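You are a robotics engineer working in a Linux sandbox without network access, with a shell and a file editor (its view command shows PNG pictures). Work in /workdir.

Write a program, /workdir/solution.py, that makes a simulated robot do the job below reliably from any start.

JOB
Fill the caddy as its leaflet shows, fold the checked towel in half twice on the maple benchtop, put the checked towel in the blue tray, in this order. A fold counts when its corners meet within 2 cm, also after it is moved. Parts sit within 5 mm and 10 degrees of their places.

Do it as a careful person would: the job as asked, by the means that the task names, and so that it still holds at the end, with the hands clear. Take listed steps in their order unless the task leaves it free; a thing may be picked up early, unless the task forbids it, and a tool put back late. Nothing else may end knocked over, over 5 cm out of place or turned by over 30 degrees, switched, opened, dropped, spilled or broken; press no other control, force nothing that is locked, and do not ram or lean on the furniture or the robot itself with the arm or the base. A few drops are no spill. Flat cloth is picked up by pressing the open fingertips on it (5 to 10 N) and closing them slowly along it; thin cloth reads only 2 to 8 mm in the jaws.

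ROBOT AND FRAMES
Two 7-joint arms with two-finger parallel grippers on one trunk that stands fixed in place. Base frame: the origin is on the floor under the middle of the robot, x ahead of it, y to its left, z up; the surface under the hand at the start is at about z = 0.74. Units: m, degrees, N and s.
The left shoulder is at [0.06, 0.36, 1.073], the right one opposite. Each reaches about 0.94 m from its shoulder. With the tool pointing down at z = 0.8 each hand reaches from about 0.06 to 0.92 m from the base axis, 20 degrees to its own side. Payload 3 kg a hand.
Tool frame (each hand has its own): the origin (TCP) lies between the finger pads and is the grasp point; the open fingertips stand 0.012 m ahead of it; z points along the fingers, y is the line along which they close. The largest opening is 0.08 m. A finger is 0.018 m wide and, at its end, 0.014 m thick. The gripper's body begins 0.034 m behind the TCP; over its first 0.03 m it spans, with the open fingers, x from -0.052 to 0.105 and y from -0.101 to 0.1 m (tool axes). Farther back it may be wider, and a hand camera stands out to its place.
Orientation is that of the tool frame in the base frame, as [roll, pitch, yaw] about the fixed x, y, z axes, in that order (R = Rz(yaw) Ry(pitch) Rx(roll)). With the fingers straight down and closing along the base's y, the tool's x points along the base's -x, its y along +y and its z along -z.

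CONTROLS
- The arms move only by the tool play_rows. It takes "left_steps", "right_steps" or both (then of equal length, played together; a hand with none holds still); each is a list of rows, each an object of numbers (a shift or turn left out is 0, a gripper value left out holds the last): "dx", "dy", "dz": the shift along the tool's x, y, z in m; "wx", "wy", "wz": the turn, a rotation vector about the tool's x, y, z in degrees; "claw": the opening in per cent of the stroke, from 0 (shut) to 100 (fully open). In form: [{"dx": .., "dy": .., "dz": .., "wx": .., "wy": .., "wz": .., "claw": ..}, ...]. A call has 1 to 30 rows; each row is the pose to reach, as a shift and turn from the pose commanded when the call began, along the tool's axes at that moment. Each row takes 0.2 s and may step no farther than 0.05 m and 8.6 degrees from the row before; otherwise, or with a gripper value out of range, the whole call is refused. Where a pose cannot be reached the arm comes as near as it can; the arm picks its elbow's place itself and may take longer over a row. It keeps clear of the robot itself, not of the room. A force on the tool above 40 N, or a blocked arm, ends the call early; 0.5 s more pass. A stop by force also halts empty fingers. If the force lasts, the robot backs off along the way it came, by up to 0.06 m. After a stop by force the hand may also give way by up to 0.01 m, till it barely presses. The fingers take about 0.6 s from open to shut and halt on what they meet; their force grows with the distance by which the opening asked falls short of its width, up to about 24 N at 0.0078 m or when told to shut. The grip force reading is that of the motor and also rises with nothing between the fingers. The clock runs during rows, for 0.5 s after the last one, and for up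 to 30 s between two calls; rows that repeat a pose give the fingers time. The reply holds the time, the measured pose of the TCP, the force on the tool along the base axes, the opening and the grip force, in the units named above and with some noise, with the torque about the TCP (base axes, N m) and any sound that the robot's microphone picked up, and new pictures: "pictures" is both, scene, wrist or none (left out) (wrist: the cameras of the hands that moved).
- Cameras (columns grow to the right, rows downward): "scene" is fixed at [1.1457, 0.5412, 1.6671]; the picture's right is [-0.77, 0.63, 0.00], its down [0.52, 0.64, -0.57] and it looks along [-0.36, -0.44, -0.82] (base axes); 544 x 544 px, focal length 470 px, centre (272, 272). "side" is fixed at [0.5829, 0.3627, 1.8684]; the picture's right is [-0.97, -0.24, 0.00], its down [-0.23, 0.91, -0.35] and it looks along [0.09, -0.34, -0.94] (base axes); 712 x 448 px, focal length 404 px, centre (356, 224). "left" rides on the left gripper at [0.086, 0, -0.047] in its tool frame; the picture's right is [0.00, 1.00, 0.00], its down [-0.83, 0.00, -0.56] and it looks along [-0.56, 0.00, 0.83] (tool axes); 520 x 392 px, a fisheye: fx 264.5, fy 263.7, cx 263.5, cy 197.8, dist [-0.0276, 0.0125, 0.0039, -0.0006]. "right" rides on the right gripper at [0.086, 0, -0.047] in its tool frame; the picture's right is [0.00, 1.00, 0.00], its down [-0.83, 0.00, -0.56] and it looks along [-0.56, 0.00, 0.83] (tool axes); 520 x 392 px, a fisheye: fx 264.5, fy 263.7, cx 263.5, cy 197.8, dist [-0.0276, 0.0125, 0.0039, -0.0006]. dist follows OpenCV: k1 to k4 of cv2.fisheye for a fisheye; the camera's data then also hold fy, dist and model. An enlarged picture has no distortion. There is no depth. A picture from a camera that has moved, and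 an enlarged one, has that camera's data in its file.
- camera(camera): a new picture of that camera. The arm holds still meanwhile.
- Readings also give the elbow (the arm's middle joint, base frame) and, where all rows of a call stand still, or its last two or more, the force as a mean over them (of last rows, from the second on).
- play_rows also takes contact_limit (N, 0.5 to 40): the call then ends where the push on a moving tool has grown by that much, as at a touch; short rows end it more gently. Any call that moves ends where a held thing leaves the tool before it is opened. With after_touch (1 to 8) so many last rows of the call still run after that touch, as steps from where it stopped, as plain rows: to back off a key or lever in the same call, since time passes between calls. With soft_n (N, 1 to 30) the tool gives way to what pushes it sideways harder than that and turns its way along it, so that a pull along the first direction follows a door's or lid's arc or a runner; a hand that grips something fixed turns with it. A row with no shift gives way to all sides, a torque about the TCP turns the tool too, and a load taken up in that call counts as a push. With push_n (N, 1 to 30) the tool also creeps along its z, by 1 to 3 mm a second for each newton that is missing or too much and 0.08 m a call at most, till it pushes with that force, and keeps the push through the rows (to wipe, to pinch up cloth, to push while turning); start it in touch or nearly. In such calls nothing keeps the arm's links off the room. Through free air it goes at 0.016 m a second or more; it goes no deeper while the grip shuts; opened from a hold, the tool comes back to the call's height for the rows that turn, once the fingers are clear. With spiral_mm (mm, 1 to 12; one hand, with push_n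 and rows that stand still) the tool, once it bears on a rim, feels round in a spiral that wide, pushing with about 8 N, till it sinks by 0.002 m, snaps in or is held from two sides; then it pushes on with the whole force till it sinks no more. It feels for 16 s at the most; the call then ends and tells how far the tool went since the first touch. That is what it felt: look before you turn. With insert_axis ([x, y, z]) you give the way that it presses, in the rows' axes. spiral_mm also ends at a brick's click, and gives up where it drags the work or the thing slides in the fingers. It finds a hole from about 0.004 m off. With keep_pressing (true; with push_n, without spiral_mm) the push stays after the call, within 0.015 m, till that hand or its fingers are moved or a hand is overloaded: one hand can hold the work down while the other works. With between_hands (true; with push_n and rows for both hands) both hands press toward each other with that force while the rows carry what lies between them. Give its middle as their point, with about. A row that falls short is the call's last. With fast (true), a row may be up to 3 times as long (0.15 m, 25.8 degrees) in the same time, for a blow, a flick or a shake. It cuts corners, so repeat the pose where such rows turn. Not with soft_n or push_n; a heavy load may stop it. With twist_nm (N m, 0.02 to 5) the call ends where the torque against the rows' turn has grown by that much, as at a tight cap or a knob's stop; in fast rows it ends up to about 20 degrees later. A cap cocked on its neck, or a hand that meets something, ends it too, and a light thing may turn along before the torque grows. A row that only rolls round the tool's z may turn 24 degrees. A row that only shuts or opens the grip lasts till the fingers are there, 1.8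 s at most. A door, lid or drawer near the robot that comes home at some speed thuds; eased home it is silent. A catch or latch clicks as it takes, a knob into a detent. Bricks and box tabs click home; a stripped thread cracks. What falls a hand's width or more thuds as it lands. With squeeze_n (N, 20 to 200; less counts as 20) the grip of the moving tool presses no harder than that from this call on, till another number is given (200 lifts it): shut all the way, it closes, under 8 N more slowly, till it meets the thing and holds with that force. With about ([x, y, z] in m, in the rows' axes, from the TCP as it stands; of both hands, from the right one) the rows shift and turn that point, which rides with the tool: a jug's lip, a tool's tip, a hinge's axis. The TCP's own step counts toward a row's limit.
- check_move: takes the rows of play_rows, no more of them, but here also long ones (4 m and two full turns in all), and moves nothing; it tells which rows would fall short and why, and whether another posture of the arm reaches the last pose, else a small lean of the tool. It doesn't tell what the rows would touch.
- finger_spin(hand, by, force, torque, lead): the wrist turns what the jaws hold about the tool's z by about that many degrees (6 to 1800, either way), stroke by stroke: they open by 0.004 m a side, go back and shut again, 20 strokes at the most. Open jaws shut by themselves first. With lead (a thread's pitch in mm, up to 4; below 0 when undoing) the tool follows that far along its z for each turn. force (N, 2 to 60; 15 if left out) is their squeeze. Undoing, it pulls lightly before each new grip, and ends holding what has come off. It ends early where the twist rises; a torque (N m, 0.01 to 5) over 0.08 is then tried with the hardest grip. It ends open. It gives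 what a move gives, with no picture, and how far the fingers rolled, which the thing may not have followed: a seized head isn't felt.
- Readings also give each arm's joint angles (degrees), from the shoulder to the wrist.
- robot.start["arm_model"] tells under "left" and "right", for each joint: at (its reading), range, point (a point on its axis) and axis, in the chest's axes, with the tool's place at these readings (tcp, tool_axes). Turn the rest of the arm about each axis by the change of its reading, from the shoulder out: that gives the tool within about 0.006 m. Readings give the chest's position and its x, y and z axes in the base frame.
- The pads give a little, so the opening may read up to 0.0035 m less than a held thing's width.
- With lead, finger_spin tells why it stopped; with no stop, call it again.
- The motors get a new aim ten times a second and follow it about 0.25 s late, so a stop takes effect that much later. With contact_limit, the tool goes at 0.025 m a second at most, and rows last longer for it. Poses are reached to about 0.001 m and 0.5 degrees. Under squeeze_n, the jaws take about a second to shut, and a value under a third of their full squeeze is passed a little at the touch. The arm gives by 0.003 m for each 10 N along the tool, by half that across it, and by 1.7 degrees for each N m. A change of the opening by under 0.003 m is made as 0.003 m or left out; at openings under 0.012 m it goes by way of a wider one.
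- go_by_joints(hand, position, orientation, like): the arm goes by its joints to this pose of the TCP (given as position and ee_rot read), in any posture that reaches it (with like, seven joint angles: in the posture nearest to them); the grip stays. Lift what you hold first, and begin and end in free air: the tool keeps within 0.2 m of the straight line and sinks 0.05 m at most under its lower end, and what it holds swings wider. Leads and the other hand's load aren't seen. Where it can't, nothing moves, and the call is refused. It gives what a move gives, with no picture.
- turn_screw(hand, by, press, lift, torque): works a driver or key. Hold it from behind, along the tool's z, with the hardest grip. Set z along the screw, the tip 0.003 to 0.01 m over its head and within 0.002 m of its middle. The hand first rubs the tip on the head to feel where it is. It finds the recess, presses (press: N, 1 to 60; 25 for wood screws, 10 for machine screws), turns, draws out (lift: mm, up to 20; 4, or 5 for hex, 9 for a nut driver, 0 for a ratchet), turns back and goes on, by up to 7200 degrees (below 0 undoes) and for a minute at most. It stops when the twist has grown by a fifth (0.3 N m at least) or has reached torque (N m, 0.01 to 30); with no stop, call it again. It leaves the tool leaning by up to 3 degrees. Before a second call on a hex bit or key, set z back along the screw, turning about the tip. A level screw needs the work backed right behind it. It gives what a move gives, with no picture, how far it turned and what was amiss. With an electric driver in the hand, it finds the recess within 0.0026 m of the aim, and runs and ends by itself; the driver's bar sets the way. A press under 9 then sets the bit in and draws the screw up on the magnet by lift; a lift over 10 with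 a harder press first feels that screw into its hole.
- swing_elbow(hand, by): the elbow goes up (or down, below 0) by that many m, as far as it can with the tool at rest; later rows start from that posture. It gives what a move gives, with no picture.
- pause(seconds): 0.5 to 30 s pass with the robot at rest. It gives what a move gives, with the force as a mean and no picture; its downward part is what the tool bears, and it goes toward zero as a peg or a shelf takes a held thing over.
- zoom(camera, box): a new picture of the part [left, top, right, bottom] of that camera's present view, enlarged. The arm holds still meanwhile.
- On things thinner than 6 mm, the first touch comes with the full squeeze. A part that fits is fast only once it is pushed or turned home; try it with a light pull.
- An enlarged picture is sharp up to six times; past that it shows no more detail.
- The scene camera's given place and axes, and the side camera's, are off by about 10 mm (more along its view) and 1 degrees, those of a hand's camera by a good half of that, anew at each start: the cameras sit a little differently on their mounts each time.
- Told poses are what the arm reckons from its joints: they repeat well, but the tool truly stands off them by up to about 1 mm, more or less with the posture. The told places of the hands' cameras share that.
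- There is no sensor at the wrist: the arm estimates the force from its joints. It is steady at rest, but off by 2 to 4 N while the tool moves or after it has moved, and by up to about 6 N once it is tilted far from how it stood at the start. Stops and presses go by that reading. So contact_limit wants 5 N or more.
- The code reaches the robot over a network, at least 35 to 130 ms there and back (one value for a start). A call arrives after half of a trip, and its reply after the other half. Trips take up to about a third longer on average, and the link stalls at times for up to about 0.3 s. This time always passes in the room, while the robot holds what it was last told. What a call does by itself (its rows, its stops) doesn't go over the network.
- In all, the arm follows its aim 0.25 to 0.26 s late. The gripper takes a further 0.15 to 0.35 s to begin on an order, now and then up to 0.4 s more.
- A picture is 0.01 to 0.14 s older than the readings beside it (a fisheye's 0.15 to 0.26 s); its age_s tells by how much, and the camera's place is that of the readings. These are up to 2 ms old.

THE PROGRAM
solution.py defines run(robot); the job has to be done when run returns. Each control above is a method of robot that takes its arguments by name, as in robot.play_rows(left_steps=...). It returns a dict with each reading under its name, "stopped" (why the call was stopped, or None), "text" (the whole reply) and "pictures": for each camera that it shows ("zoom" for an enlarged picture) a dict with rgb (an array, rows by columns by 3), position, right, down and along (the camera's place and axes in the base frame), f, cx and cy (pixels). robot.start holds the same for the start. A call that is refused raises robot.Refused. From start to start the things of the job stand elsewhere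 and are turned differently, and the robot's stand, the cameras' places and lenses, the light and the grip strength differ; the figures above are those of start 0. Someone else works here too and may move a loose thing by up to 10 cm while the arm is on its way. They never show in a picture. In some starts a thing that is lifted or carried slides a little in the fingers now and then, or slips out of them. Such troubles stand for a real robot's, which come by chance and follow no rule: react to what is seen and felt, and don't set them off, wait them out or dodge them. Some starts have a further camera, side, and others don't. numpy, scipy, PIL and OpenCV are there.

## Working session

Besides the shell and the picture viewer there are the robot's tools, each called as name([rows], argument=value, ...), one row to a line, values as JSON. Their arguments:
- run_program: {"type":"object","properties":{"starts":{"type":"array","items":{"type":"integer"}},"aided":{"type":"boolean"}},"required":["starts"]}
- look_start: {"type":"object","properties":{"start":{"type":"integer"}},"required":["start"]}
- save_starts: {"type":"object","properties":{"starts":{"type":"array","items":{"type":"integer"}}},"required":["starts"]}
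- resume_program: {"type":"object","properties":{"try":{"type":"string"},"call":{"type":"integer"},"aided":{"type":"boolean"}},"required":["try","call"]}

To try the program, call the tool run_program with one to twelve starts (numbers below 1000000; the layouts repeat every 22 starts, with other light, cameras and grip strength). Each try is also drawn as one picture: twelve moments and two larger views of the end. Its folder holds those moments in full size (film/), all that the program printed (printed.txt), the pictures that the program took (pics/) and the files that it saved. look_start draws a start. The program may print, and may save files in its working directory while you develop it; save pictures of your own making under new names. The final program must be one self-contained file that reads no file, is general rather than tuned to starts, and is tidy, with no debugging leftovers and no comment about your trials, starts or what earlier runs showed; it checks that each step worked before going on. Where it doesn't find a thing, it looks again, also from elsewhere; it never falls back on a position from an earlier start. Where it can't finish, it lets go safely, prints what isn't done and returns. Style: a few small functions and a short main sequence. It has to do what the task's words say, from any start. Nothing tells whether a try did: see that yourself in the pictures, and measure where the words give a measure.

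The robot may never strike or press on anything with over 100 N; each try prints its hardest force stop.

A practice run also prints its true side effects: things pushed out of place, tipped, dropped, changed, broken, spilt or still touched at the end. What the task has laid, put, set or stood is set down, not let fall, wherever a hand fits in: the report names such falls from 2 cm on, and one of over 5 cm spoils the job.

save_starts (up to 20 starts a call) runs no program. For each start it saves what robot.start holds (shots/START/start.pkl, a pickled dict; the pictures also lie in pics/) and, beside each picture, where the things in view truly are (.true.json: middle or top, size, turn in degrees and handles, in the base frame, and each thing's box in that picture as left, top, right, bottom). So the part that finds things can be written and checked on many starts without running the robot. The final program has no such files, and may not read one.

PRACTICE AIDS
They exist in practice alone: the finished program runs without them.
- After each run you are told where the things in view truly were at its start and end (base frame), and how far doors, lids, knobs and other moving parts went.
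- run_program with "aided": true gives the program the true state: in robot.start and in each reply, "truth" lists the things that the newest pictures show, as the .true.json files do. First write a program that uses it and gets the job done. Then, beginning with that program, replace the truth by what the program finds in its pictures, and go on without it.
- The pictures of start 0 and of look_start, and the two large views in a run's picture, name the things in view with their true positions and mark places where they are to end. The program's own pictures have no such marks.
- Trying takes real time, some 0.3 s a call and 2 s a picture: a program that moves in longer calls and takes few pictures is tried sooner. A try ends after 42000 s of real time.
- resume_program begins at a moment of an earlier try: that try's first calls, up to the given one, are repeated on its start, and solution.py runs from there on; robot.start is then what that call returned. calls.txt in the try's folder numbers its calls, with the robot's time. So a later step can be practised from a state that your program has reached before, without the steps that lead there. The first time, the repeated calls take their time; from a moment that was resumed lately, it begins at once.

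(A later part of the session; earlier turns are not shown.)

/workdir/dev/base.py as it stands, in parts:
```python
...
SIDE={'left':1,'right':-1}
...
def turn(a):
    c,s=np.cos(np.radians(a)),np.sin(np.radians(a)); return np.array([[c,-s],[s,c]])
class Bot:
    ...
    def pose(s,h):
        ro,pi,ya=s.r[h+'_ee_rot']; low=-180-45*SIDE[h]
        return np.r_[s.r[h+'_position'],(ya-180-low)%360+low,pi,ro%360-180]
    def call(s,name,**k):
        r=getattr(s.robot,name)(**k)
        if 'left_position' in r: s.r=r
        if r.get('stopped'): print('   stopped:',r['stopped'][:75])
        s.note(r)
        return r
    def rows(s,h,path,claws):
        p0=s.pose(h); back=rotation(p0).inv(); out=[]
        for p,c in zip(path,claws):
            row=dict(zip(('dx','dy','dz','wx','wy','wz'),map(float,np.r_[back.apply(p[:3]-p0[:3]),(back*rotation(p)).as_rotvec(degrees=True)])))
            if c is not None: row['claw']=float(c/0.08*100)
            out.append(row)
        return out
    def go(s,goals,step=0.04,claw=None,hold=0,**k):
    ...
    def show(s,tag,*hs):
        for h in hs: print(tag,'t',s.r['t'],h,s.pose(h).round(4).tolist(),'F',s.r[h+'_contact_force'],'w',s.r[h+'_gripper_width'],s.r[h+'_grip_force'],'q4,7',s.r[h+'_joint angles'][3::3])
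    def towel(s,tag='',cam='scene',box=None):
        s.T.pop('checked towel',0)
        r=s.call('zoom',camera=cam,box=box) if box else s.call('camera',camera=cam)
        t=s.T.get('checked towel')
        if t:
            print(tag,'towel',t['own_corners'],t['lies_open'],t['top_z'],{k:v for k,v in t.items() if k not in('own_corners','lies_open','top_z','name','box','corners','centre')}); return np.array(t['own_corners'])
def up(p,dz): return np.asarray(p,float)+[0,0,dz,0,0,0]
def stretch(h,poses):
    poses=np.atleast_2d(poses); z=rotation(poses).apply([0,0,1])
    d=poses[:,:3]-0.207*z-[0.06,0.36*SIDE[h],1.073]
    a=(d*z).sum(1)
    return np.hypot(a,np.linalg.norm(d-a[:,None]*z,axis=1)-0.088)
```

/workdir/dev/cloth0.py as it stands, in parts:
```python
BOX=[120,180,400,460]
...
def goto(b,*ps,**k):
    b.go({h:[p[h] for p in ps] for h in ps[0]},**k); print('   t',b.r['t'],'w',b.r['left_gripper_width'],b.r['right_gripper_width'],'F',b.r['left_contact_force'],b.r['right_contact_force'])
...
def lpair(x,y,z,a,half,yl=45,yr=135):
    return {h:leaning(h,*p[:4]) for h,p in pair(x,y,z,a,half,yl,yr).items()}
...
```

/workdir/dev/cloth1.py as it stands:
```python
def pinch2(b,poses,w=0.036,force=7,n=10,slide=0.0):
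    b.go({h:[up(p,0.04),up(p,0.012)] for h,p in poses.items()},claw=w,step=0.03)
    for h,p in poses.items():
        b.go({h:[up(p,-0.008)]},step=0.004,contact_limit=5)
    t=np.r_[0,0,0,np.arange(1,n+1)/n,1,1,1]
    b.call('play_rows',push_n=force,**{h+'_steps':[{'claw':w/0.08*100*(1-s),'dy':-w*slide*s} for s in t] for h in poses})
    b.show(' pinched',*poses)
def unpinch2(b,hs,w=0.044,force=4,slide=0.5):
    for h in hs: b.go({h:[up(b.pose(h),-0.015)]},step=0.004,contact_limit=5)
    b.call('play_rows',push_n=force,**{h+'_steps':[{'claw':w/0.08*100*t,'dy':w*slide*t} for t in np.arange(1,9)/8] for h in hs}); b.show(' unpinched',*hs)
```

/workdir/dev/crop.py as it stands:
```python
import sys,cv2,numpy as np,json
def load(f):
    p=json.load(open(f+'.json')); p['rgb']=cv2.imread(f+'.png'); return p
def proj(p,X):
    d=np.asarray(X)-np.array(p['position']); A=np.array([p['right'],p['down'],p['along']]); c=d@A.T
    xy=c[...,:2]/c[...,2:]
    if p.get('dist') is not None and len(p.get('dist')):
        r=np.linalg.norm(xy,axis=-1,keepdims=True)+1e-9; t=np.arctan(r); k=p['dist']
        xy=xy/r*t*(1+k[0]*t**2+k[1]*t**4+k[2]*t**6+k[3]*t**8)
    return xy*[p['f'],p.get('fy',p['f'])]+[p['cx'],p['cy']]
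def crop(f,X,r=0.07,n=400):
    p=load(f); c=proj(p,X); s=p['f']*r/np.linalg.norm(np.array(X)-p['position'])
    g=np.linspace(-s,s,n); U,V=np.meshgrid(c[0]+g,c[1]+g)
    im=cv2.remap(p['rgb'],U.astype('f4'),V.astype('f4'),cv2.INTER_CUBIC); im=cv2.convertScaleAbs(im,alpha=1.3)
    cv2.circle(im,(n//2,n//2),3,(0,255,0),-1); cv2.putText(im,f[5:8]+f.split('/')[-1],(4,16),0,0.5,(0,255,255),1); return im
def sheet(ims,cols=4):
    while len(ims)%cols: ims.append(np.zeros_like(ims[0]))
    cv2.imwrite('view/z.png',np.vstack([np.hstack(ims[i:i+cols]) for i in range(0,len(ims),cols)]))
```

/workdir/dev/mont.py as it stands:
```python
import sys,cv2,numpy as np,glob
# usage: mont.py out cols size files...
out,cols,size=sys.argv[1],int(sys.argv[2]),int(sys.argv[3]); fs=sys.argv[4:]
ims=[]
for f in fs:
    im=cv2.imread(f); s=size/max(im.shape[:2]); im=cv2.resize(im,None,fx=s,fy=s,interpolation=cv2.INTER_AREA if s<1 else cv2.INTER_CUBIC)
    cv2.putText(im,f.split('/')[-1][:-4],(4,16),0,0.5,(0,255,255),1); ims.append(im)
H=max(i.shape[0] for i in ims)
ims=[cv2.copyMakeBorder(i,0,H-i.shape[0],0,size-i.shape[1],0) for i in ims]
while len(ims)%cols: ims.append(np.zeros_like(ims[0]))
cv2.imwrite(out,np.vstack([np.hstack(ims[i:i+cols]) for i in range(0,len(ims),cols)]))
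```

View /workdir/view/z.png

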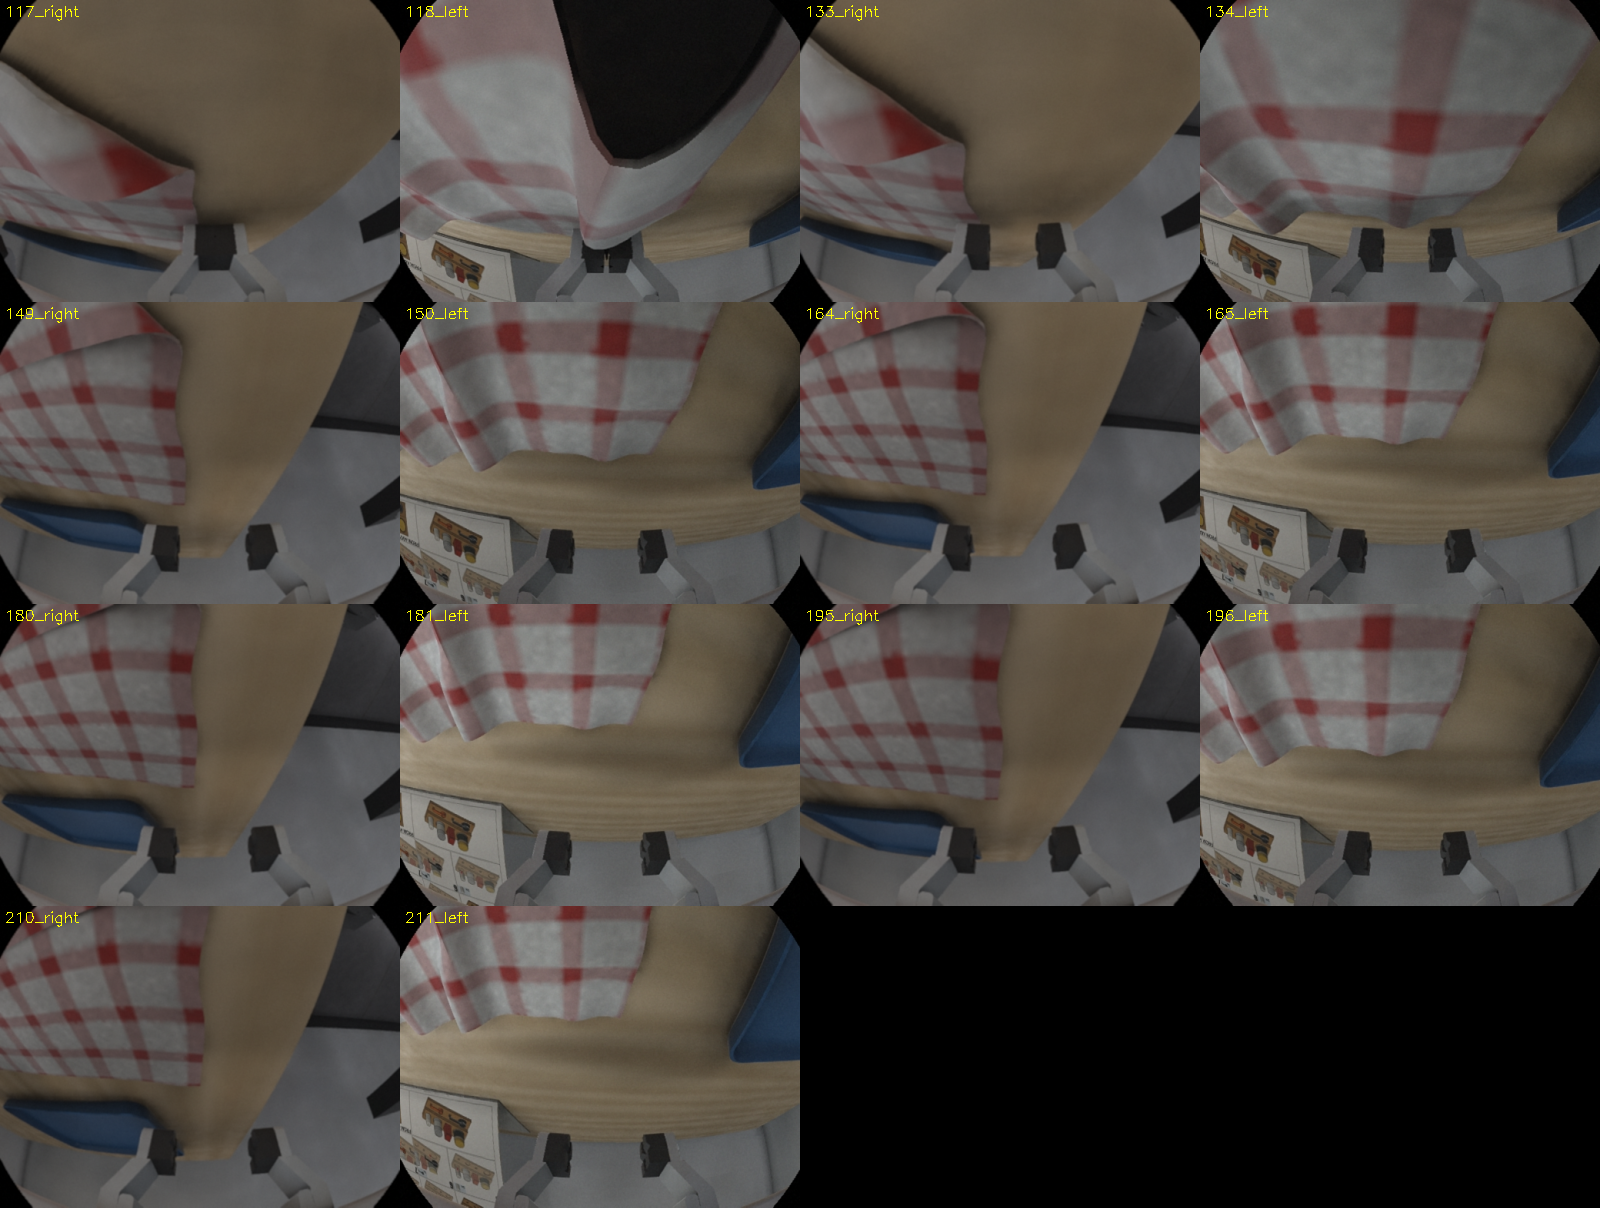

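```bash
cd /workdir
cat > dev/e12.py <<'E'
def run(robot):
    b=Bot(robot); t0=time.time()
    b.go({'left':[[0.5,0.45,1.0,-180,0,0]]})
    c=b.towel('0','scene',BOX)
    R=np.array([c[0,0]+0.018,c[0,1]-0.028,0.753,0,0,0])
    b.go({'right':[up(R,0.1)]}); pinch2(b,{'right':R})
    b.call('camera',camera='right')
    goto(b,{'right':up(R,0.025)},{'right':[0.55,0.08,0.79,20,0,0]},step=0.015)
    c=b.towel('1','scene',BOX)
    d=c[3,:2]-c[0,:2]; a=np.degrees(np.arctan2(d[1],d[0])); print('a',a)
    L=np.r_[c[3,:2]+turn(a)@[-0.018,-0.028],0.753,a-180,0,0]; print(L,stretch('left',L))
    b.go({'left':[up(L,0.1)]}); pinch2(b,{'left':L})
    b.towel('1','scene',BOX); b.call('camera',camera='left')
    H=np.linalg.norm(b.pose('left')[:3]-b.pose('right')[:3])/2; print('H',H); H=0.135
    P=lambda x,y,z,a:lpair(x,y,z,a,H,-90,90)
    goto(b,{h:up(b.pose(h),0.04) for h in SIDE},step=0.02)
    goto(b,P(0.68,0.10,0.90,-60),P(0.68,0.05,1.05,-30),P(0.68,0.04,1.14,0),step=0.02)
    b.towel('3','scene',[120,40,480,400])
    goto(b,P(0.80,0.04,1.14,0),P(0.93,0.04,1.13,0),step=0.02); b.show('far','left','right')
    b.towel('0','scene',BOX)
    goto(b,P(0.92,0.04,1.09,0),P(0.84,0.04,1.05,0),step=0.012)
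    b.towel('1','scene',BOX)
    goto(b,P(0.75,0.04,0.96,0),P(0.66,0.04,0.87,0),P(0.58,0.04,0.79,0),P(0.565,0.04,0.765,0),step=0.015)
    b.towel('2','scene',BOX)
    unpinch2(b,SIDE,slide=0)
    goto(b,{h:up(b.pose(h),0.04) for h in SIDE},step=0.01)
    goto(b,{'left':[0.70,0.08,1.02,0,-15,0],'right':[0.5,-0.35,1.0,90,0,0]},claw=0.08)
    b.towel('5','left',[80,10,450,380]); b.towel('5','side',[235,175,395,335])
    print(time.time()-t0,b.r['t'])
E
cat dev/base.py dev/cloth0.py dev/cloth1.py dev/e12.py > solution.py
```

```text
(no output)
```

resume_program(try="006_start0", call=87, aided=true)

```text
start 0: the program ran to its end; ended at 189 s after 31 calls; force stops 0; side effects: none; picture: runs/017_start0/film.png
truly, at the start (base frame, m): seasoning caddy middle [0.854, -0.351, 0.753], turned -96.0 degrees; wholegrain mustard pot middle [0.711, -0.284, 0.778], turned -96.0 degrees; cayenne tin middle [0.701, -0.11, 0.779], turned -48.0 degrees; cornstarch shaker middle [0.715, -0.362, 0.783], turned -67.0 degrees; small salt shaker middle [0.79, -0.112, 0.774], turned -52.0 degrees; tablespoon scoop middle [0.592, -0.322, 0.75], turned -74.0 degrees; teaspoon scoop middle [0.576, -0.168, 0.748], turned -74.0 degrees; checked towel middle [0.767, 0.066, 0.745], its own corners [[0.588, 0.21, 0.744], [0.809, 0.107, 0.763], [0.916, -0.11, 0.741], [0.9, 0.207, 0.741]], 65% lying open; maple benchtop top [0.93, 0.0, 0.74], turned -90.0 degrees; linen tray top [0.786, 0.396, 0.744], turned -85.0 degrees; blue tray middle [0.786, 0.396, 0.75], turned -85.0 degrees
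truly, at the end (base frame, m): seasoning caddy middle [0.854, -0.351, 0.753], turned -96.0 degrees; wholegrain mustard pot middle [0.891, -0.264, 0.784], turned -88.0 degrees; cayenne tin middle [0.887, -0.328, 0.785], turned -95.0 degrees; cornstarch shaker middle [0.882, -0.389, 0.789], turned -65.0 degrees; small salt shaker middle [0.875, -0.454, 0.78], turned -45.0 degrees; tablespoon scoop middle [0.542, -0.371, 0.75], turned -48.0 degrees; teaspoon scoop middle [0.81, -0.409, 0.754], turned -95.0 degrees; checked towel middle [0.717, 0.055, 0.741], its own corners [[0.546, -0.114, 0.741], [0.897, -0.099, 0.741], [0.9, 0.218, 0.741], [0.535, 0.197, 0.741]], 98% lying open; maple benchtop top [0.93, 0.0, 0.74], turned -90.0 degrees; linen tray top [0.786, 0.396, 0.744], turned -85.0 degrees; blue tray middle [0.786, 0.396, 0.75], turned -85.0 degrees
0.1, 0.1, -0.5] F [-0.6, 1.9, 7.1] w 0.002 12.9 q4,7 [59.7, 45.8]
   t 135.4 w 0.0799 0.002 F [0.5, -1.8, -1.6] [-1.5, 0.4, 0.2]
1 towel [[0.529, 0.077, 0.762], [0.788, 0.111, 0.769], [0.918, -0.111, 0.741], [0.794, 0.241, 0.741]] 0.59 0.785 {}
a 31.75203617430341
[   0.79342883    0.20771827    0.753      -148.24796383    0.
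    0.        ] [0.67065942]
   stopped: stopped in row 6 (left hand): the force on the tool changed by as much as w
 pinched t 151.6 left [0.7945, 0.2075, 0.7543, -148.4, -0.4, -0.2] F [-0.4, -0.3, 6.5] w 0.0023 10.0 q4,7 [69.0, -145.1]
1 towel [[0.53, 0.078, 0.762], [0.786, 0.12, 0.762], [0.931, -0.092, 0.741], [0.803, 0.228, 0.741]] 0.58 0.786 {}
H 0.13956662387548105
   t 153.0 w 0.0023 0.002 F [0.3, -0.3, -2.2] [-0.4, 0.5, -2.4]
   t 158.1 w 0.0023 0.002 F [0.7, -0.2, -1.3] [-1.5, -0.1, 0.6]
3 towel [[0.676, -0.11, 1.114], [0.687, -0.091, 0.799], [0.702, 0.209, 0.793], [0.67, 0.195, 1.117]] 0.15 1.139 {}
   t 162.0 w 0.0023 0.002 F [2.1, 0.2, -3.1] [1.1, 0.2, 0.4]
far t 162.0 left [0.9299, 0.1768, 1.1303, -93.0, 8.6, -43.5] F [2.1, 0.2, -3.1] w 0.0023 9.5 q4,7 [54.6, -88.8]
far t 162.0 right [0.9298, -0.094, 1.13, 96.7, 13.8, 52.7] F [1.1, 0.2, 0.4] w 0.002 12.9 q4,7 [54.1, -66.5]
0 towel [[0.954, -0.102, 1.111], [0.933, -0.098, 0.798], [0.961, 0.205, 0.783], [0.938, 0.191, 1.102]] 0.14 1.133 {}
   t 165.2 w 0.0023 0.002 F [1.0, -1.2, -2.0] [0.4, 1.9, -1.4]
1 towel [[0.847, -0.106, 1.02], [0.91, -0.107, 0.741], [0.929, 0.203, 0.741], [0.836, 0.193, 1.022]] 0.27 1.049 {}
   t 171.5 w 0.0023 0.002 F [0.7, 0.7, -1.3] [-1.3, 0.3, -0.3]
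2 towel [[0.563, -0.114, 0.741], [0.904, -0.098, 0.741], [0.9, 0.219, 0.741], [0.554, 0.195, 0.741]] 0.95 0.763 {}
   stopped: stopped in row 4 (left hand): the force on the tool changed by as much as w
   stopped: stopped in row 4 (right hand): the force on the tool changed by as much as 
 unpinched t 183.3 left [0.5654, 0.1754, 0.754, -90.1, -0.5, 0.0] F [-0.9, 0.9, 4.8] w 0.0436 0.0 q4,7 [125.6, -90.2]
 unpinched t 183.3 right [0.5672, -0.0951, 0.7538, 90.4, 0.4, 0.3] F [-1.8, 1.2, 4.2] w 0.0432 0.1 q4,7 [119.9, -52.9]
   t 184.9 w 0.0439 0.0436 F [-0.2, -0.5, -1.5] [0.6, 2.2, -3.2]
   t 188.4 w 0.0799 0.0795 F [-1.6, -0.1, -1.3] [-1.5, -0.1, -0.8]
5 towel [[0.546, -0.114, 0.741], [0.897, -0.099, 0.741], [0.9, 0.218, 0.741], [0.535, 0.197, 0.741]] 0.98 0.755 {}
5 towel [[0.546, -0.114, 0.741], [0.897, -0.099, 0.741], [0.9, 0.218, 0.741], [0.535, 0.197, 0.741]] 0.98 0.755 {}
181.14791798591614 188.4
```

```bash
cd /workdir && head -14 runs/017_start0/printed.txt | cut -c1-170; python dev/mont.py view/z.png 4 400 $(ls runs/017_start0/pics/*.png | tail -11)
```

```text
0 towel [[0.588, 0.21, 0.744], [0.809, 0.107, 0.763], [0.916, -0.11, 0.741], [0.9, 0.207, 0.741]] 0.65 0.763 {}
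   stopped: stopped in row 5 (right hand): the force on the tool changed by as much as 
 pinched t 132.7 right [0.6069, 0.1827, 0.754, 0.1, 0.1, -0.5] F [-0.6, 1.9, 7.1] w 0.002 12.9 q4,7 [59.7, 45.8]
   t 135.4 w 0.0799 0.002 F [0.5, -1.8, -1.6] [-1.5, 0.4, 0.2]
1 towel [[0.529, 0.077, 0.762], [0.788, 0.111, 0.769], [0.918, -0.111, 0.741], [0.794, 0.241, 0.741]] 0.59 0.785 {}
a 31.75203617430341
[   0.79342883    0.20771827    0.753      -148.24796383    0.
    0.        ] [0.67065942]
   stopped: stopped in row 6 (left hand): the force on the tool changed by as much as w
 pinched t 151.6 left [0.7945, 0.2075, 0.7543, -148.4, -0.4, -0.2] F [-0.4, -0.3, 6.5] w 0.0023 10.0 q4,7 [69.0, -145.1]
1 towel [[0.53, 0.078, 0.762], [0.786, 0.12, 0.762], [0.931, -0.092, 0.741], [0.803, 0.228, 0.741]] 0.58 0.786 {}
H 0.13956662387548105
   t 153.0 w 0.0023 0.002 F [0.3, -0.3, -2.2] [-0.4, 0.5, -2.4]
   t 158.1 w 0.0023 0.002 F [0.7, -0.2, -1.3] [-1.5, -0.1, 0.6]
```

View /workdir/view/z.png

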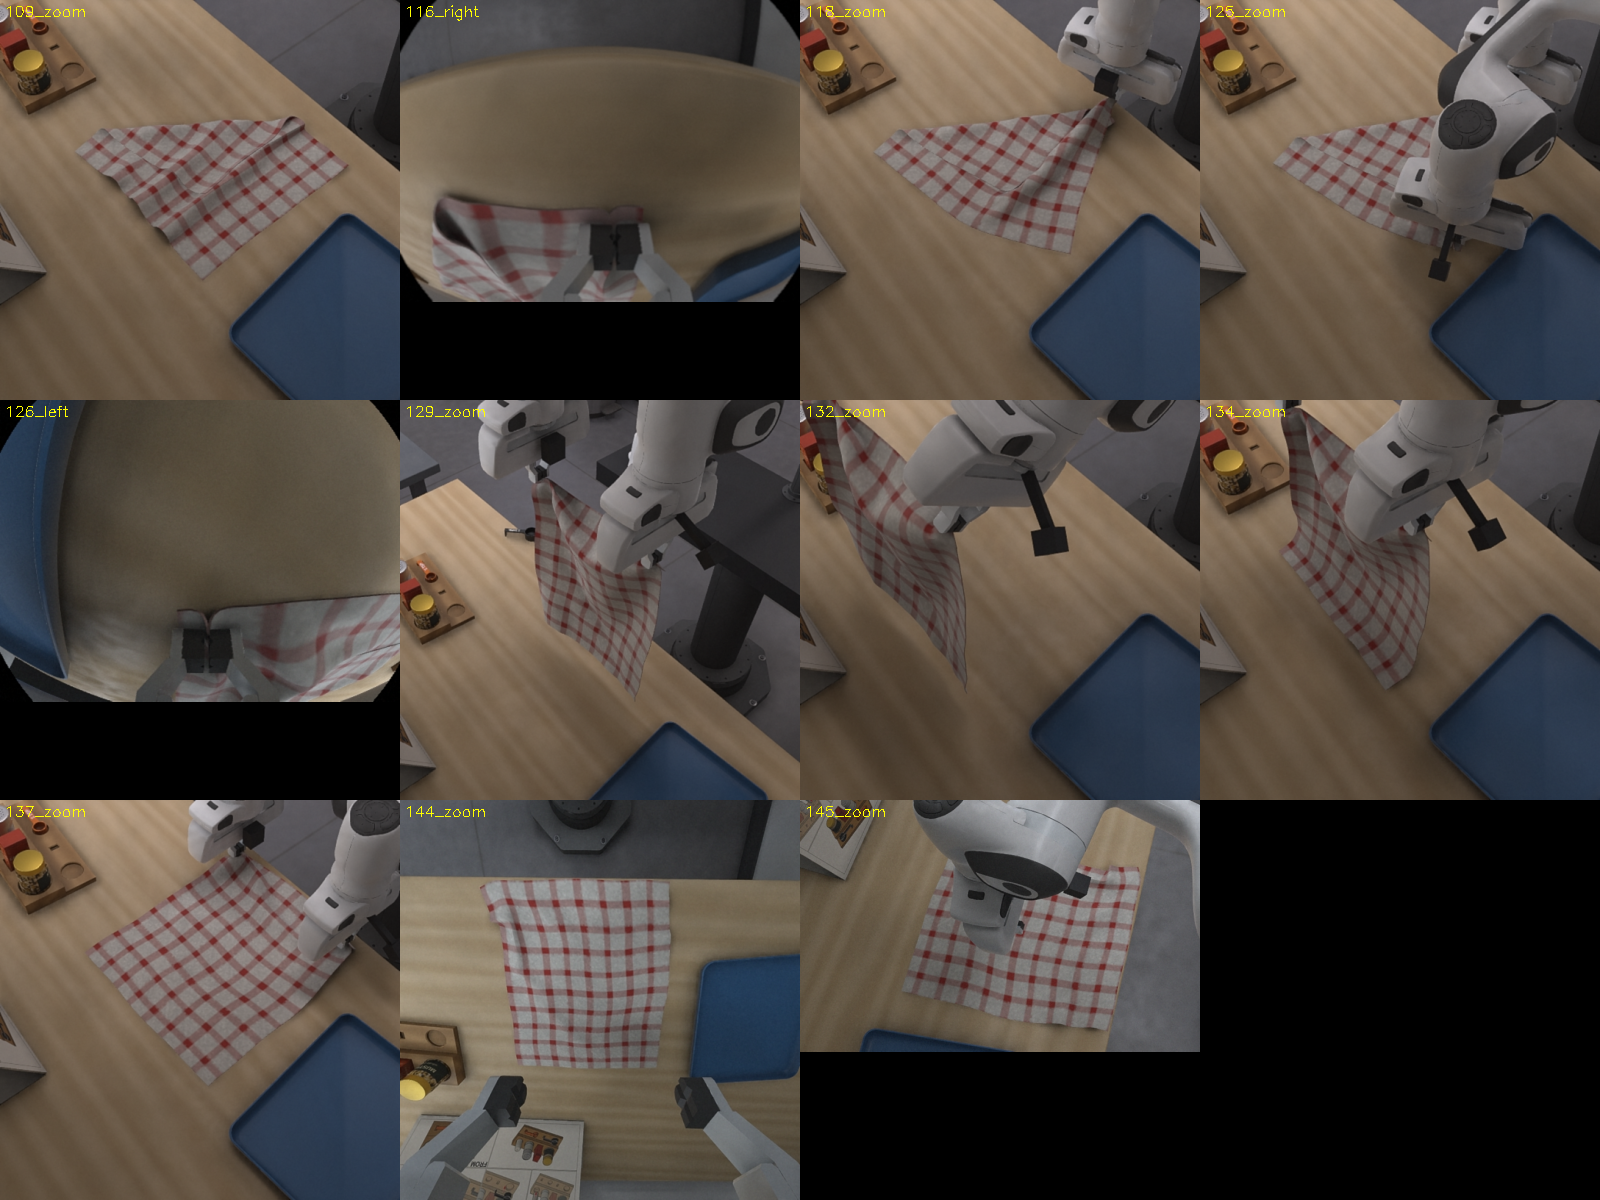

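```bash
cd /workdir
tail -5 runs/017_start0/calls.txt; ls runs
```

```text
114 183.3 s play_rows
115 184.9 s play_rows
116 188.4 s play_rows
117 188.5 s zoom
118 188.6 s zoom
003_start7
004_start0
005_start0
006_start0
007_start0
008_start0
009_start0
010_start0
011_start0
012_start0
013_start0
014_start0
015_start0
016_start0
017_start0
```

View /workdir/runs/017_start0/pics/144_zoom.png

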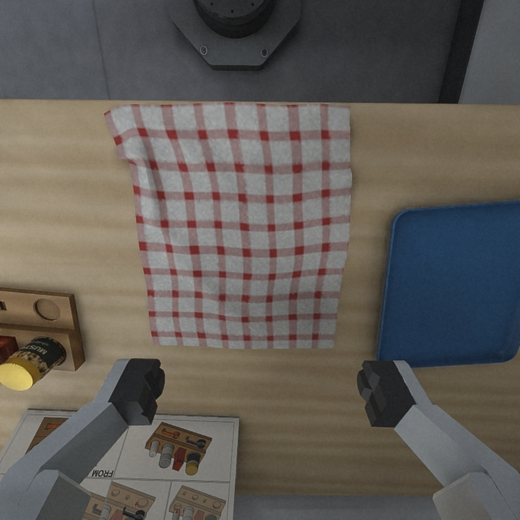

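```bash
cd /workdir && cat >> dev/cloth1.py <<'E'
def ends(x,y,z,a,half,pl=0,pr=None):
    d=turn(a)@[0,half]
    return {'left':np.array([x+d[0],y+d[1],z,a-90,pl,0]),'right':np.array([x-d[0],y-d[1],z,a+90,pl if pr is None else pr,0])}
def can(b,ps):
    r=b.robot.check_move(**{h+'_steps':b.rows(h,[p[h] for p in ps],[None]*30) for h in ps[0]}); return r['text']
E
cat > dev/e13.py <<'E'
def run(robot):
    b=Bot(robot); t0=time.time()
    c=b.towel('0','scene',BOX)[:,:2]
    u=lambda v:v/np.linalg.norm(v)
    ml,mr=c[2]+0.186*u(c[3]-c[2]),c[1]+0.186*u(c[0]-c[1]); d=u(ml-mr); a=np.degrees(np.arctan2(d[1],d[0]))-90
    m=(ml+mr)/2; H=0.156-0.022
    goto(b,ends(*m,0.95,a,H+0.03))
    pinch2(b,ends(*m,0.753,a,H))
    b.towel('1','scene',BOX)
    goto(b,ends(*m,0.80,a,H),step=0.015)
    goto(b,ends(*m,0.96,a,H),ends(0.50,0.02,0.96,0,H),step=0.025)
    b.towel('2','scene',BOX)
    goto(b,ends(0.49,0.02,0.84,0,H),step=0.025)
    goto(b,ends(0.60,0.02,0.82,0,H),ends(0.70,0.02,0.79,0,H),ends(0.735,0.02,0.765,0,H),step=0.015)
    goto(b,ends(0.74,0.02,0.765,0,H),claw=0.012,hold=3)
    goto(b,ends(0.765,0.02,0.79,0,H),step=0.008)
    goto(b,ends(0.76,0.02,0.9,0,H),{'left':[0.68,0.06,1.0,-30,-15,0],'right':[0.6,-0.25,1.0,120,0,0]},claw=0.08)
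    c=b.towel('5','left',[80,10,450,380]); b.towel('5','scene',BOX)
    for a,pl,pr in [(90,0,0),(90,20,0),(90,20,10),(75,15,10),(60,10,10),(60,0,0),(45,0,0),(0,0,0),(0,10,10)]:
        print(a,pl,pr,can(b,[ends(0.66,0.02,0.95,a,0.16,pl,pr),ends(0.66,0.02,0.76,a,0.072,pl,pr)]))
    print(time.time()-t0,b.r['t'])
E
cat dev/base.py dev/cloth0.py dev/cloth1.py dev/e13.py > solution.py
```

```text
(no output)
```

resume_program(try="017_start0", call=116, aided=true)

```text
start 0: the program ran to its end; ended at 222 s after 26 calls; force stops 0; side effects: none; picture: runs/018_start0/film.png
truly, at the start (base frame, m): seasoning caddy middle [0.854, -0.351, 0.753], turned -96.0 degrees; wholegrain mustard pot middle [0.711, -0.284, 0.778], turned -96.0 degrees; cayenne tin middle [0.701, -0.11, 0.779], turned -48.0 degrees; cornstarch shaker middle [0.715, -0.362, 0.783], turned -67.0 degrees; small salt shaker middle [0.79, -0.112, 0.774], turned -52.0 degrees; tablespoon scoop middle [0.592, -0.322, 0.75], turned -74.0 degrees; teaspoon scoop middle [0.576, -0.168, 0.748], turned -74.0 degrees; checked towel middle [0.767, 0.066, 0.745], its own corners [[0.588, 0.21, 0.744], [0.809, 0.107, 0.763], [0.916, -0.11, 0.741], [0.9, 0.207, 0.741]], 65% lying open; maple benchtop top [0.93, 0.0, 0.74], turned -90.0 degrees; linen tray top [0.786, 0.396, 0.744], turned -85.0 degrees; blue tray middle [0.786, 0.396, 0.75], turned -85.0 degrees
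truly, at the end (base frame, m): seasoning caddy middle [0.854, -0.351, 0.753], turned -96.0 degrees; wholegrain mustard pot middle [0.891, -0.264, 0.784], turned -88.0 degrees; cayenne tin middle [0.887, -0.328, 0.785], turned -95.0 degrees; cornstarch shaker middle [0.882, -0.389, 0.789], turned -65.0 degrees; small salt shaker middle [0.875, -0.454, 0.78], turned -45.0 degrees; tablespoon scoop middle [0.542, -0.371, 0.75], turned -48.0 degrees; teaspoon scoop middle [0.81, -0.409, 0.754], turned -95.0 degrees; checked towel middle [0.657, 0.026, 0.742], its own corners [[0.57, -0.141, 0.741], [0.568, -0.127, 0.741], [0.57, 0.189, 0.741], [0.572, 0.172, 0.744]], 51% lying open; maple benchtop top [0.93, 0.0, 0.74], turned -90.0 degrees; linen tray top [0.786, 0.396, 0.744], turned -85.0 degrees; blue tray middle [0.786, 0.396, 0.75], turned -85.0 degrees
t 207.9 w 0.0026 0.0026 F [0.5, -1.2, -1.7] [-0.7, 0.2, -0.5]
2 towel [[0.473, -0.139, 0.777], [0.48, -0.123, 0.775], [0.485, 0.192, 0.789], [0.483, 0.172, 0.791]] 0.12 0.964 {}
   t 209.6 w 0.0026 0.0026 F [1.2, -0.4, -0.6] [-0.7, 0.0, -0.4]
   t 213.8 w 0.0026 0.0026 F [1.3, 0.3, -0.6] [0.1, 1.4, 0.2]
   t 215.7 w 0.0116 0.0125 F [-0.3, -0.2, -0.6] [-1.4, 0.7, -0.7]
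   t 217.3 w 0.0116 0.0125 F [0.5, 0.4, -1.9] [-0.9, 0.6, -1.0]
   t 221.2 w 0.0799 0.0799 F [0.4, -0.9, 0.2] [0.7, 1.7, 0.5]
5 towel [[0.57, -0.141, 0.741], [0.568, -0.127, 0.741], [0.57, 0.189, 0.741], [0.572, 0.172, 0.744]] 0.51 0.759 {}
5 towel [[0.57, -0.141, 0.741], [0.568, -0.127, 0.741], [0.57, 0.189, 0.741], [0.572, 0.172, 0.744]] 0.51 0.759 {}
90 0 0 left hand would fall short: row 2 (row 2: the arm would meet the other arm; short by 0.095 m and 0.0 degrees; another posture of the arm reaches the last pose)
right hand would fall short: row 1, 2 (row 1: the arm is stretched; short by 0.054 m and 10.0 degrees; no clear posture reaches the last pose from here; it does with the tool turned by [30.0, 0.0, 0.0] degrees about the base axes)
90 20 0 right hand would fall short: row 1, 2 (row 1: the arm is stretched; short by 0.053 m and 9.0 degrees; no clear posture reaches the last pose from here; it does with the tool turned by [30.0, 0.0, 0.0] degrees about the base axes)
90 20 10 right hand would fall short: row 1, 2 (row 1: the arm is stretched; short by 0.083 m and 15.0 degrees; no clear posture reaches the last pose from here; it does with the tool turned by [21.0, -21.0, -4.0] degrees about the base axes)
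75 15 10 right hand would fall short: row 1, 2 (row 1: the arm is stretched; short by 0.054 m and 8.0 degrees; no clear posture reaches the last pose from here; it does with the tool turned by [7.0, -13.0, -2.0] degrees about the base axes)
60 10 10 right hand would fall short: row 1 (row 1: the arm is stretched; short by 0.018 m and 2.0 degrees; no clear posture reaches the last pose from here; it does with the tool turned by [13.0, -7.0, -3.0] degrees about the base axes)
60 0 0 left hand would fall short: row 2 (row 2: the arm would meet the other arm; short by 0.054 m and 0.0 degrees; another posture of the arm reaches the last pose)
45 0 0 left hand would fall short: row 2 (row 2: the arm would meet the other arm; short by 0.02 m and 0.0 degrees; another posture of the arm reaches the last pose)
0 0 0 every row is in reach
0 10 10 every row is in reach
83.32336211204529 221.2
```

```bash
cd /workdir && cat runs/018_start0/printed.txt | cut -c1-400; tail -14 runs/018_start0/calls.txt; python dev/mont.py view/z.png 4 400 $(ls runs/018_start0/pics/*.png | tail -4)
```

```text
0 towel [[0.546, -0.114, 0.741], [0.897, -0.099, 0.741], [0.9, 0.218, 0.741], [0.535, 0.197, 0.741]] 0.98 0.755 {}
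   t 192.2 w 0.0799 0.0795 F [0.3, -0.2, -1.2] [-0.6, 0.0, 0.6]
   stopped: stopped in row 5 (left hand): the force on the tool changed by as much as w
   stopped: stopped in row 5 (right hand): the force on the tool changed by as much as 
 pinched t 202.6 left [0.7153, 0.1845, 0.754, -90.6, 0.0, -0.4] F [-0.3, -0.7, 6.5] w 0.0026 24.0 q4,7 [93.0, -91.4]
 pinched t 202.6 right [0.7123, -0.0835, 0.7537, 89.4, 0.0, 0.1] F [-1.2, 0.8, 7.1] w 0.0026 19.8 q4,7 [84.3, -59.0]
1 towel [[0.546, -0.11, 0.741], [0.883, -0.1, 0.741], [0.887, 0.217, 0.741], [0.548, 0.202, 0.741]] 0.92 0.763 {}
   t 204.1 w 0.0026 0.0026 F [-0.7, -0.4, -1.9] [-1.1, 0.8, 0.4]
   t 207.9 w 0.0026 0.0026 F [0.5, -1.2, -1.7] [-0.7, 0.2, -0.5]
2 towel [[0.473, -0.139, 0.777], [0.48, -0.123, 0.775], [0.485, 0.192, 0.789], [0.483, 0.172, 0.791]] 0.12 0.964 {}
   t 209.6 w 0.0026 0.0026 F [1.2, -0.4, -0.6] [-0.7, 0.0, -0.4]
   t 213.8 w 0.0026 0.0026 F [1.3, 0.3, -0.6] [0.1, 1.4, 0.2]
   t 215.7 w 0.0116 0.0125 F [-0.3, -0.2, -0.6] [-1.4, 0.7, -0.7]
   t 217.3 w 0.0116 0.0125 F [0.5, 0.4, -1.9] [-0.9, 0.6, -1.0]
   t 221.2 w 0.0799 0.0799 F [0.4, -0.9, 0.2] [0.7, 1.7, 0.5]
5 towel [[0.57, -0.141, 0.741], [0.568, -0.127, 0.741], [0.57, 0.189, 0.741], [0.572, 0.172, 0.744]] 0.51 0.759 {}
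5 towel [[0.57, -0.141, 0.741], [0.568, -0.127, 0.741], [0.57, 0.189, 0.741], [0.572, 0.172, 0.744]] 0.51 0.759 {}
90 0 0 left hand would fall short: row 2 (row 2: the arm would meet the other arm; short by 0.095 m and 0.0 degrees; another posture of the arm reaches the last pose)
right hand would fall short: row 1, 2 (row 1: the arm is stretched; short by 0.054 m and 10.0 degrees; no clear posture reaches the last pose from here; it does with the tool turned by [30.0, 0.0, 0.0] degrees about the base axes)
90 20 0 right hand would fall short: row 1, 2 (row 1: the arm is stretched; short by 0.053 m and 9.0 degrees; no clear posture reaches the last pose from here; it does with the tool turned by [30.0, 0.0, 0.0] degrees about the base axes)
90 20 10 right hand would fall short: row 1, 2 (row 1: the arm is stretched; short by 0.083 m and 15.0 degrees; no clear posture reaches the last pose from here; it does with the tool turned by [21.0, -21.0, -4.0] degrees about the base axes)
75 15 10 right hand would fall short: row 1, 2 (row 1: the arm is stretched; short by 0.054 m and 8.0 degrees; no clear posture reaches the last pose from here; it does with the tool turned by [7.0, -13.0, -2.0] degrees about the base axes)
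60 10 10 right hand would fall short: row 1 (row 1: the arm is stretched; short by 0.018 m and 2.0 degrees; no clear posture reaches the last pose from here; it does with the tool turned by [13.0, -7.0, -3.0] degrees about the base axes)
60 0 0 left hand would fall short: row 2 (row 2: the arm would meet the other arm; short by 0.054 m and 0.0 degrees; another posture of the arm reaches the last pose)
45 0 0 left hand would fall short: row 2 (row 2: the arm would meet the other arm; short by 0.02 m and 0.0 degrees; another posture of the arm reaches the last pose)
0 0 0 every row is in reach
0 10 10 every row is in reach
83.32336211204529 221.2
129 215.7 s play_rows
130 217.3 s play_rows
131 221.2 s play_rows
132 221.4 s zoom
133 221.5 s zoom
134 221.6 s check_move
135 221.7 s check_move
136 221.8 s check_move
137 221.9 s check_move
138 222.0 s check_move
139 222.1 s check_move
140 222.2 s check_move
141 222.2 s check_move
142 222.3 s check_move
```

View /workdir/view/z.png

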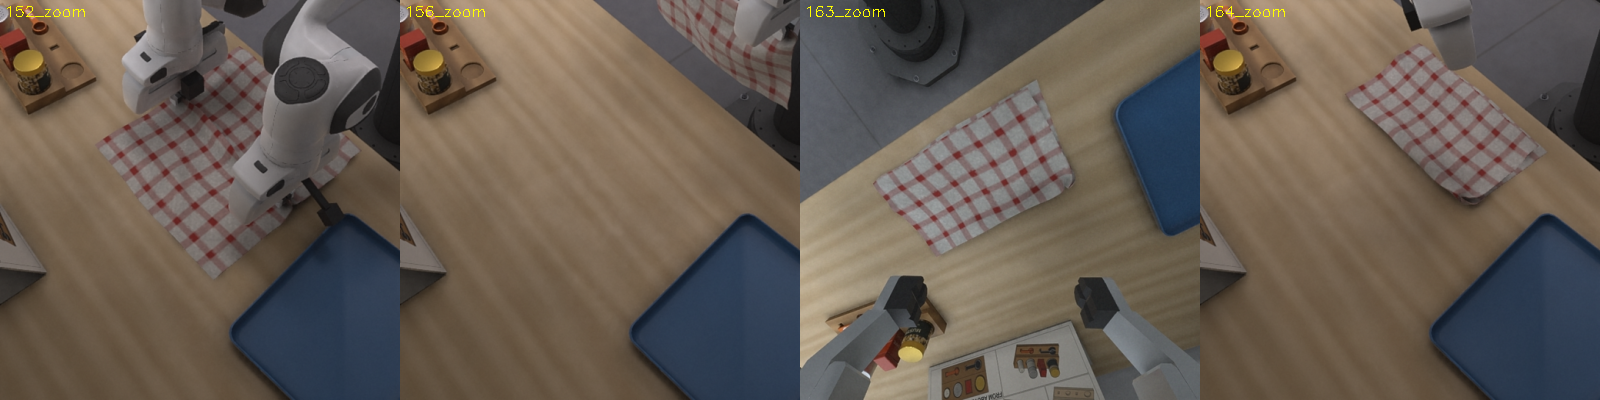

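```bash
cd /workdir && python - <<'E'
import sys; sys.path.insert(0,'dev')
from crop import *
sheet([crop('runs/018_start0/pics/163_zoom',[0.66,0.02,0.742],0.21,750),crop('runs/018_start0/pics/164_zoom',[0.66,0.02,0.742],0.21,750)],2)
E
```

```text
(no output)
```

View /workdir/view/z.png

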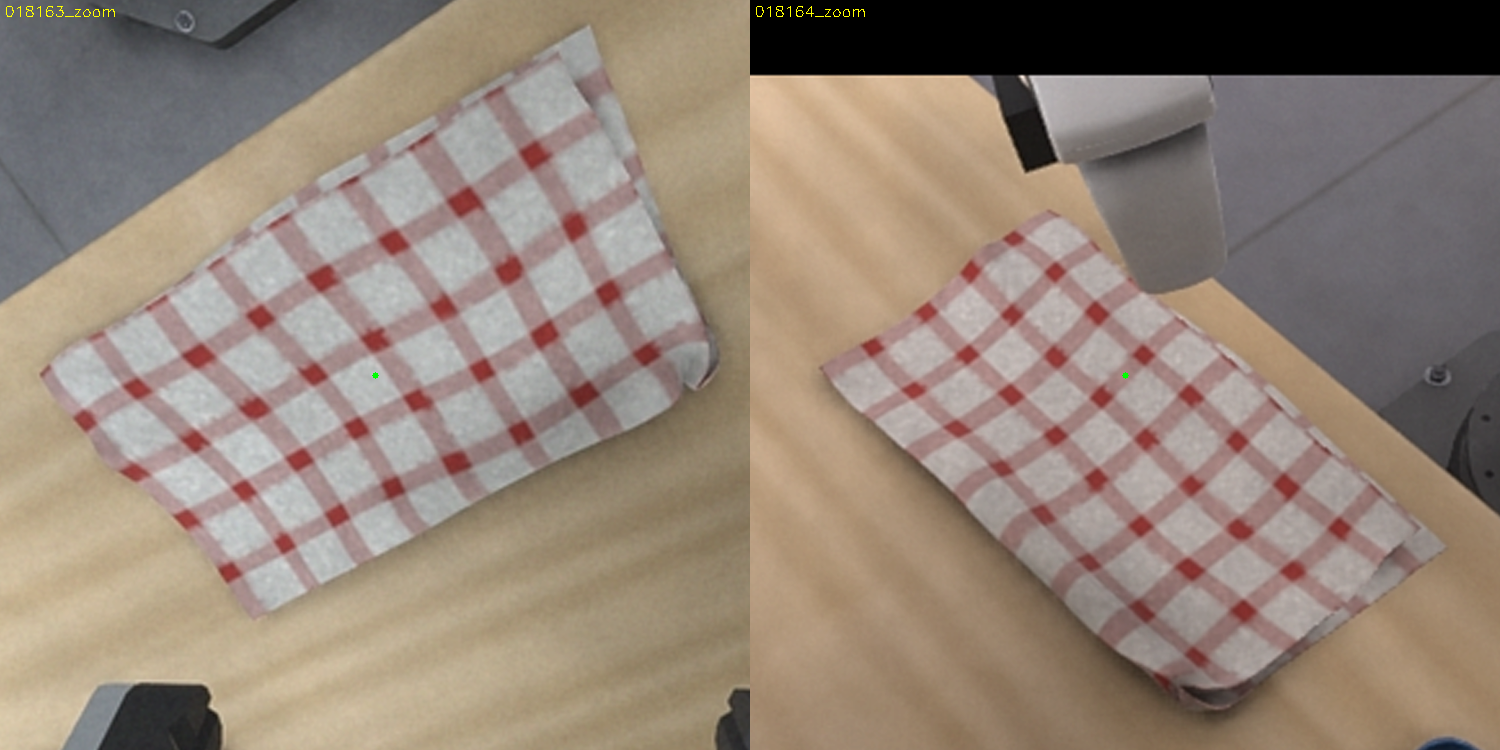

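```bash
cd /workdir
cat > dev/e14.py <<'E'
def run(robot):
    b=Bot(robot); t0=time.time()
    c=b.towel('0','scene',BOX)[:,:2]
    u=lambda v:v/np.linalg.norm(v)
    cr,cl=(c[0]+c[1])/2,(c[2]+c[3])/2; d=u(cl-cr); a=np.degrees(np.arctan2(d[1],d[0])); n=turn(-90)@d
    m=(cl+cr)/2+0.091*n; H=0.07
    P=ends(*m,0.753,a,H,20,0); print(P)
    goto(b,{'left':[0.5,0.2,0.95,0,20,0]})
    goto(b,{'right':up(P['right'],0.06)})
    goto(b,{'left':up(P['left'],0.06)})
    pinch2(b,P)
    b.towel('1','scene',BOX); b.call('camera',camera='left'); b.call('camera',camera='right')
    goto(b,ends(*m,0.80,a,H,20,0),step=0.015)
    goto(b,ends(*(m-0.03*n),0.93,a,H,20,0),ends(0.50,0.02,0.93,0,H,10,10),step=0.025)
    b.towel('2','scene',BOX)
    goto(b,ends(0.49,0.02,0.84,0,H,10),step=0.025)
    goto(b,ends(0.60,0.02,0.82,0,H,10),ends(0.70,0.02,0.79,0,H,10),ends(0.735,0.02,0.768,0,H,10),step=0.015)
    b.towel('3','scene',BOX)
    goto(b,ends(0.74,0.02,0.768,0,H,10),claw=0.016,hold=3)
    goto(b,ends(0.765,0.02,0.795,0,H,10),step=0.008)
    goto(b,ends(0.76,0.02,0.9,0,H,10),{'left':[0.68,0.06,0.96,-30,-15,0],'right':[0.6,-0.25,1.0,120,0,0]},claw=0.08)
    c=b.towel('5','left',[80,10,450,380]); b.towel('5','scene',BOX)
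    print(time.time()-t0,b.r['t'])
E
cat dev/base.py dev/cloth0.py dev/cloth1.py dev/e14.py > solution.py
```

```text
(no output)
```

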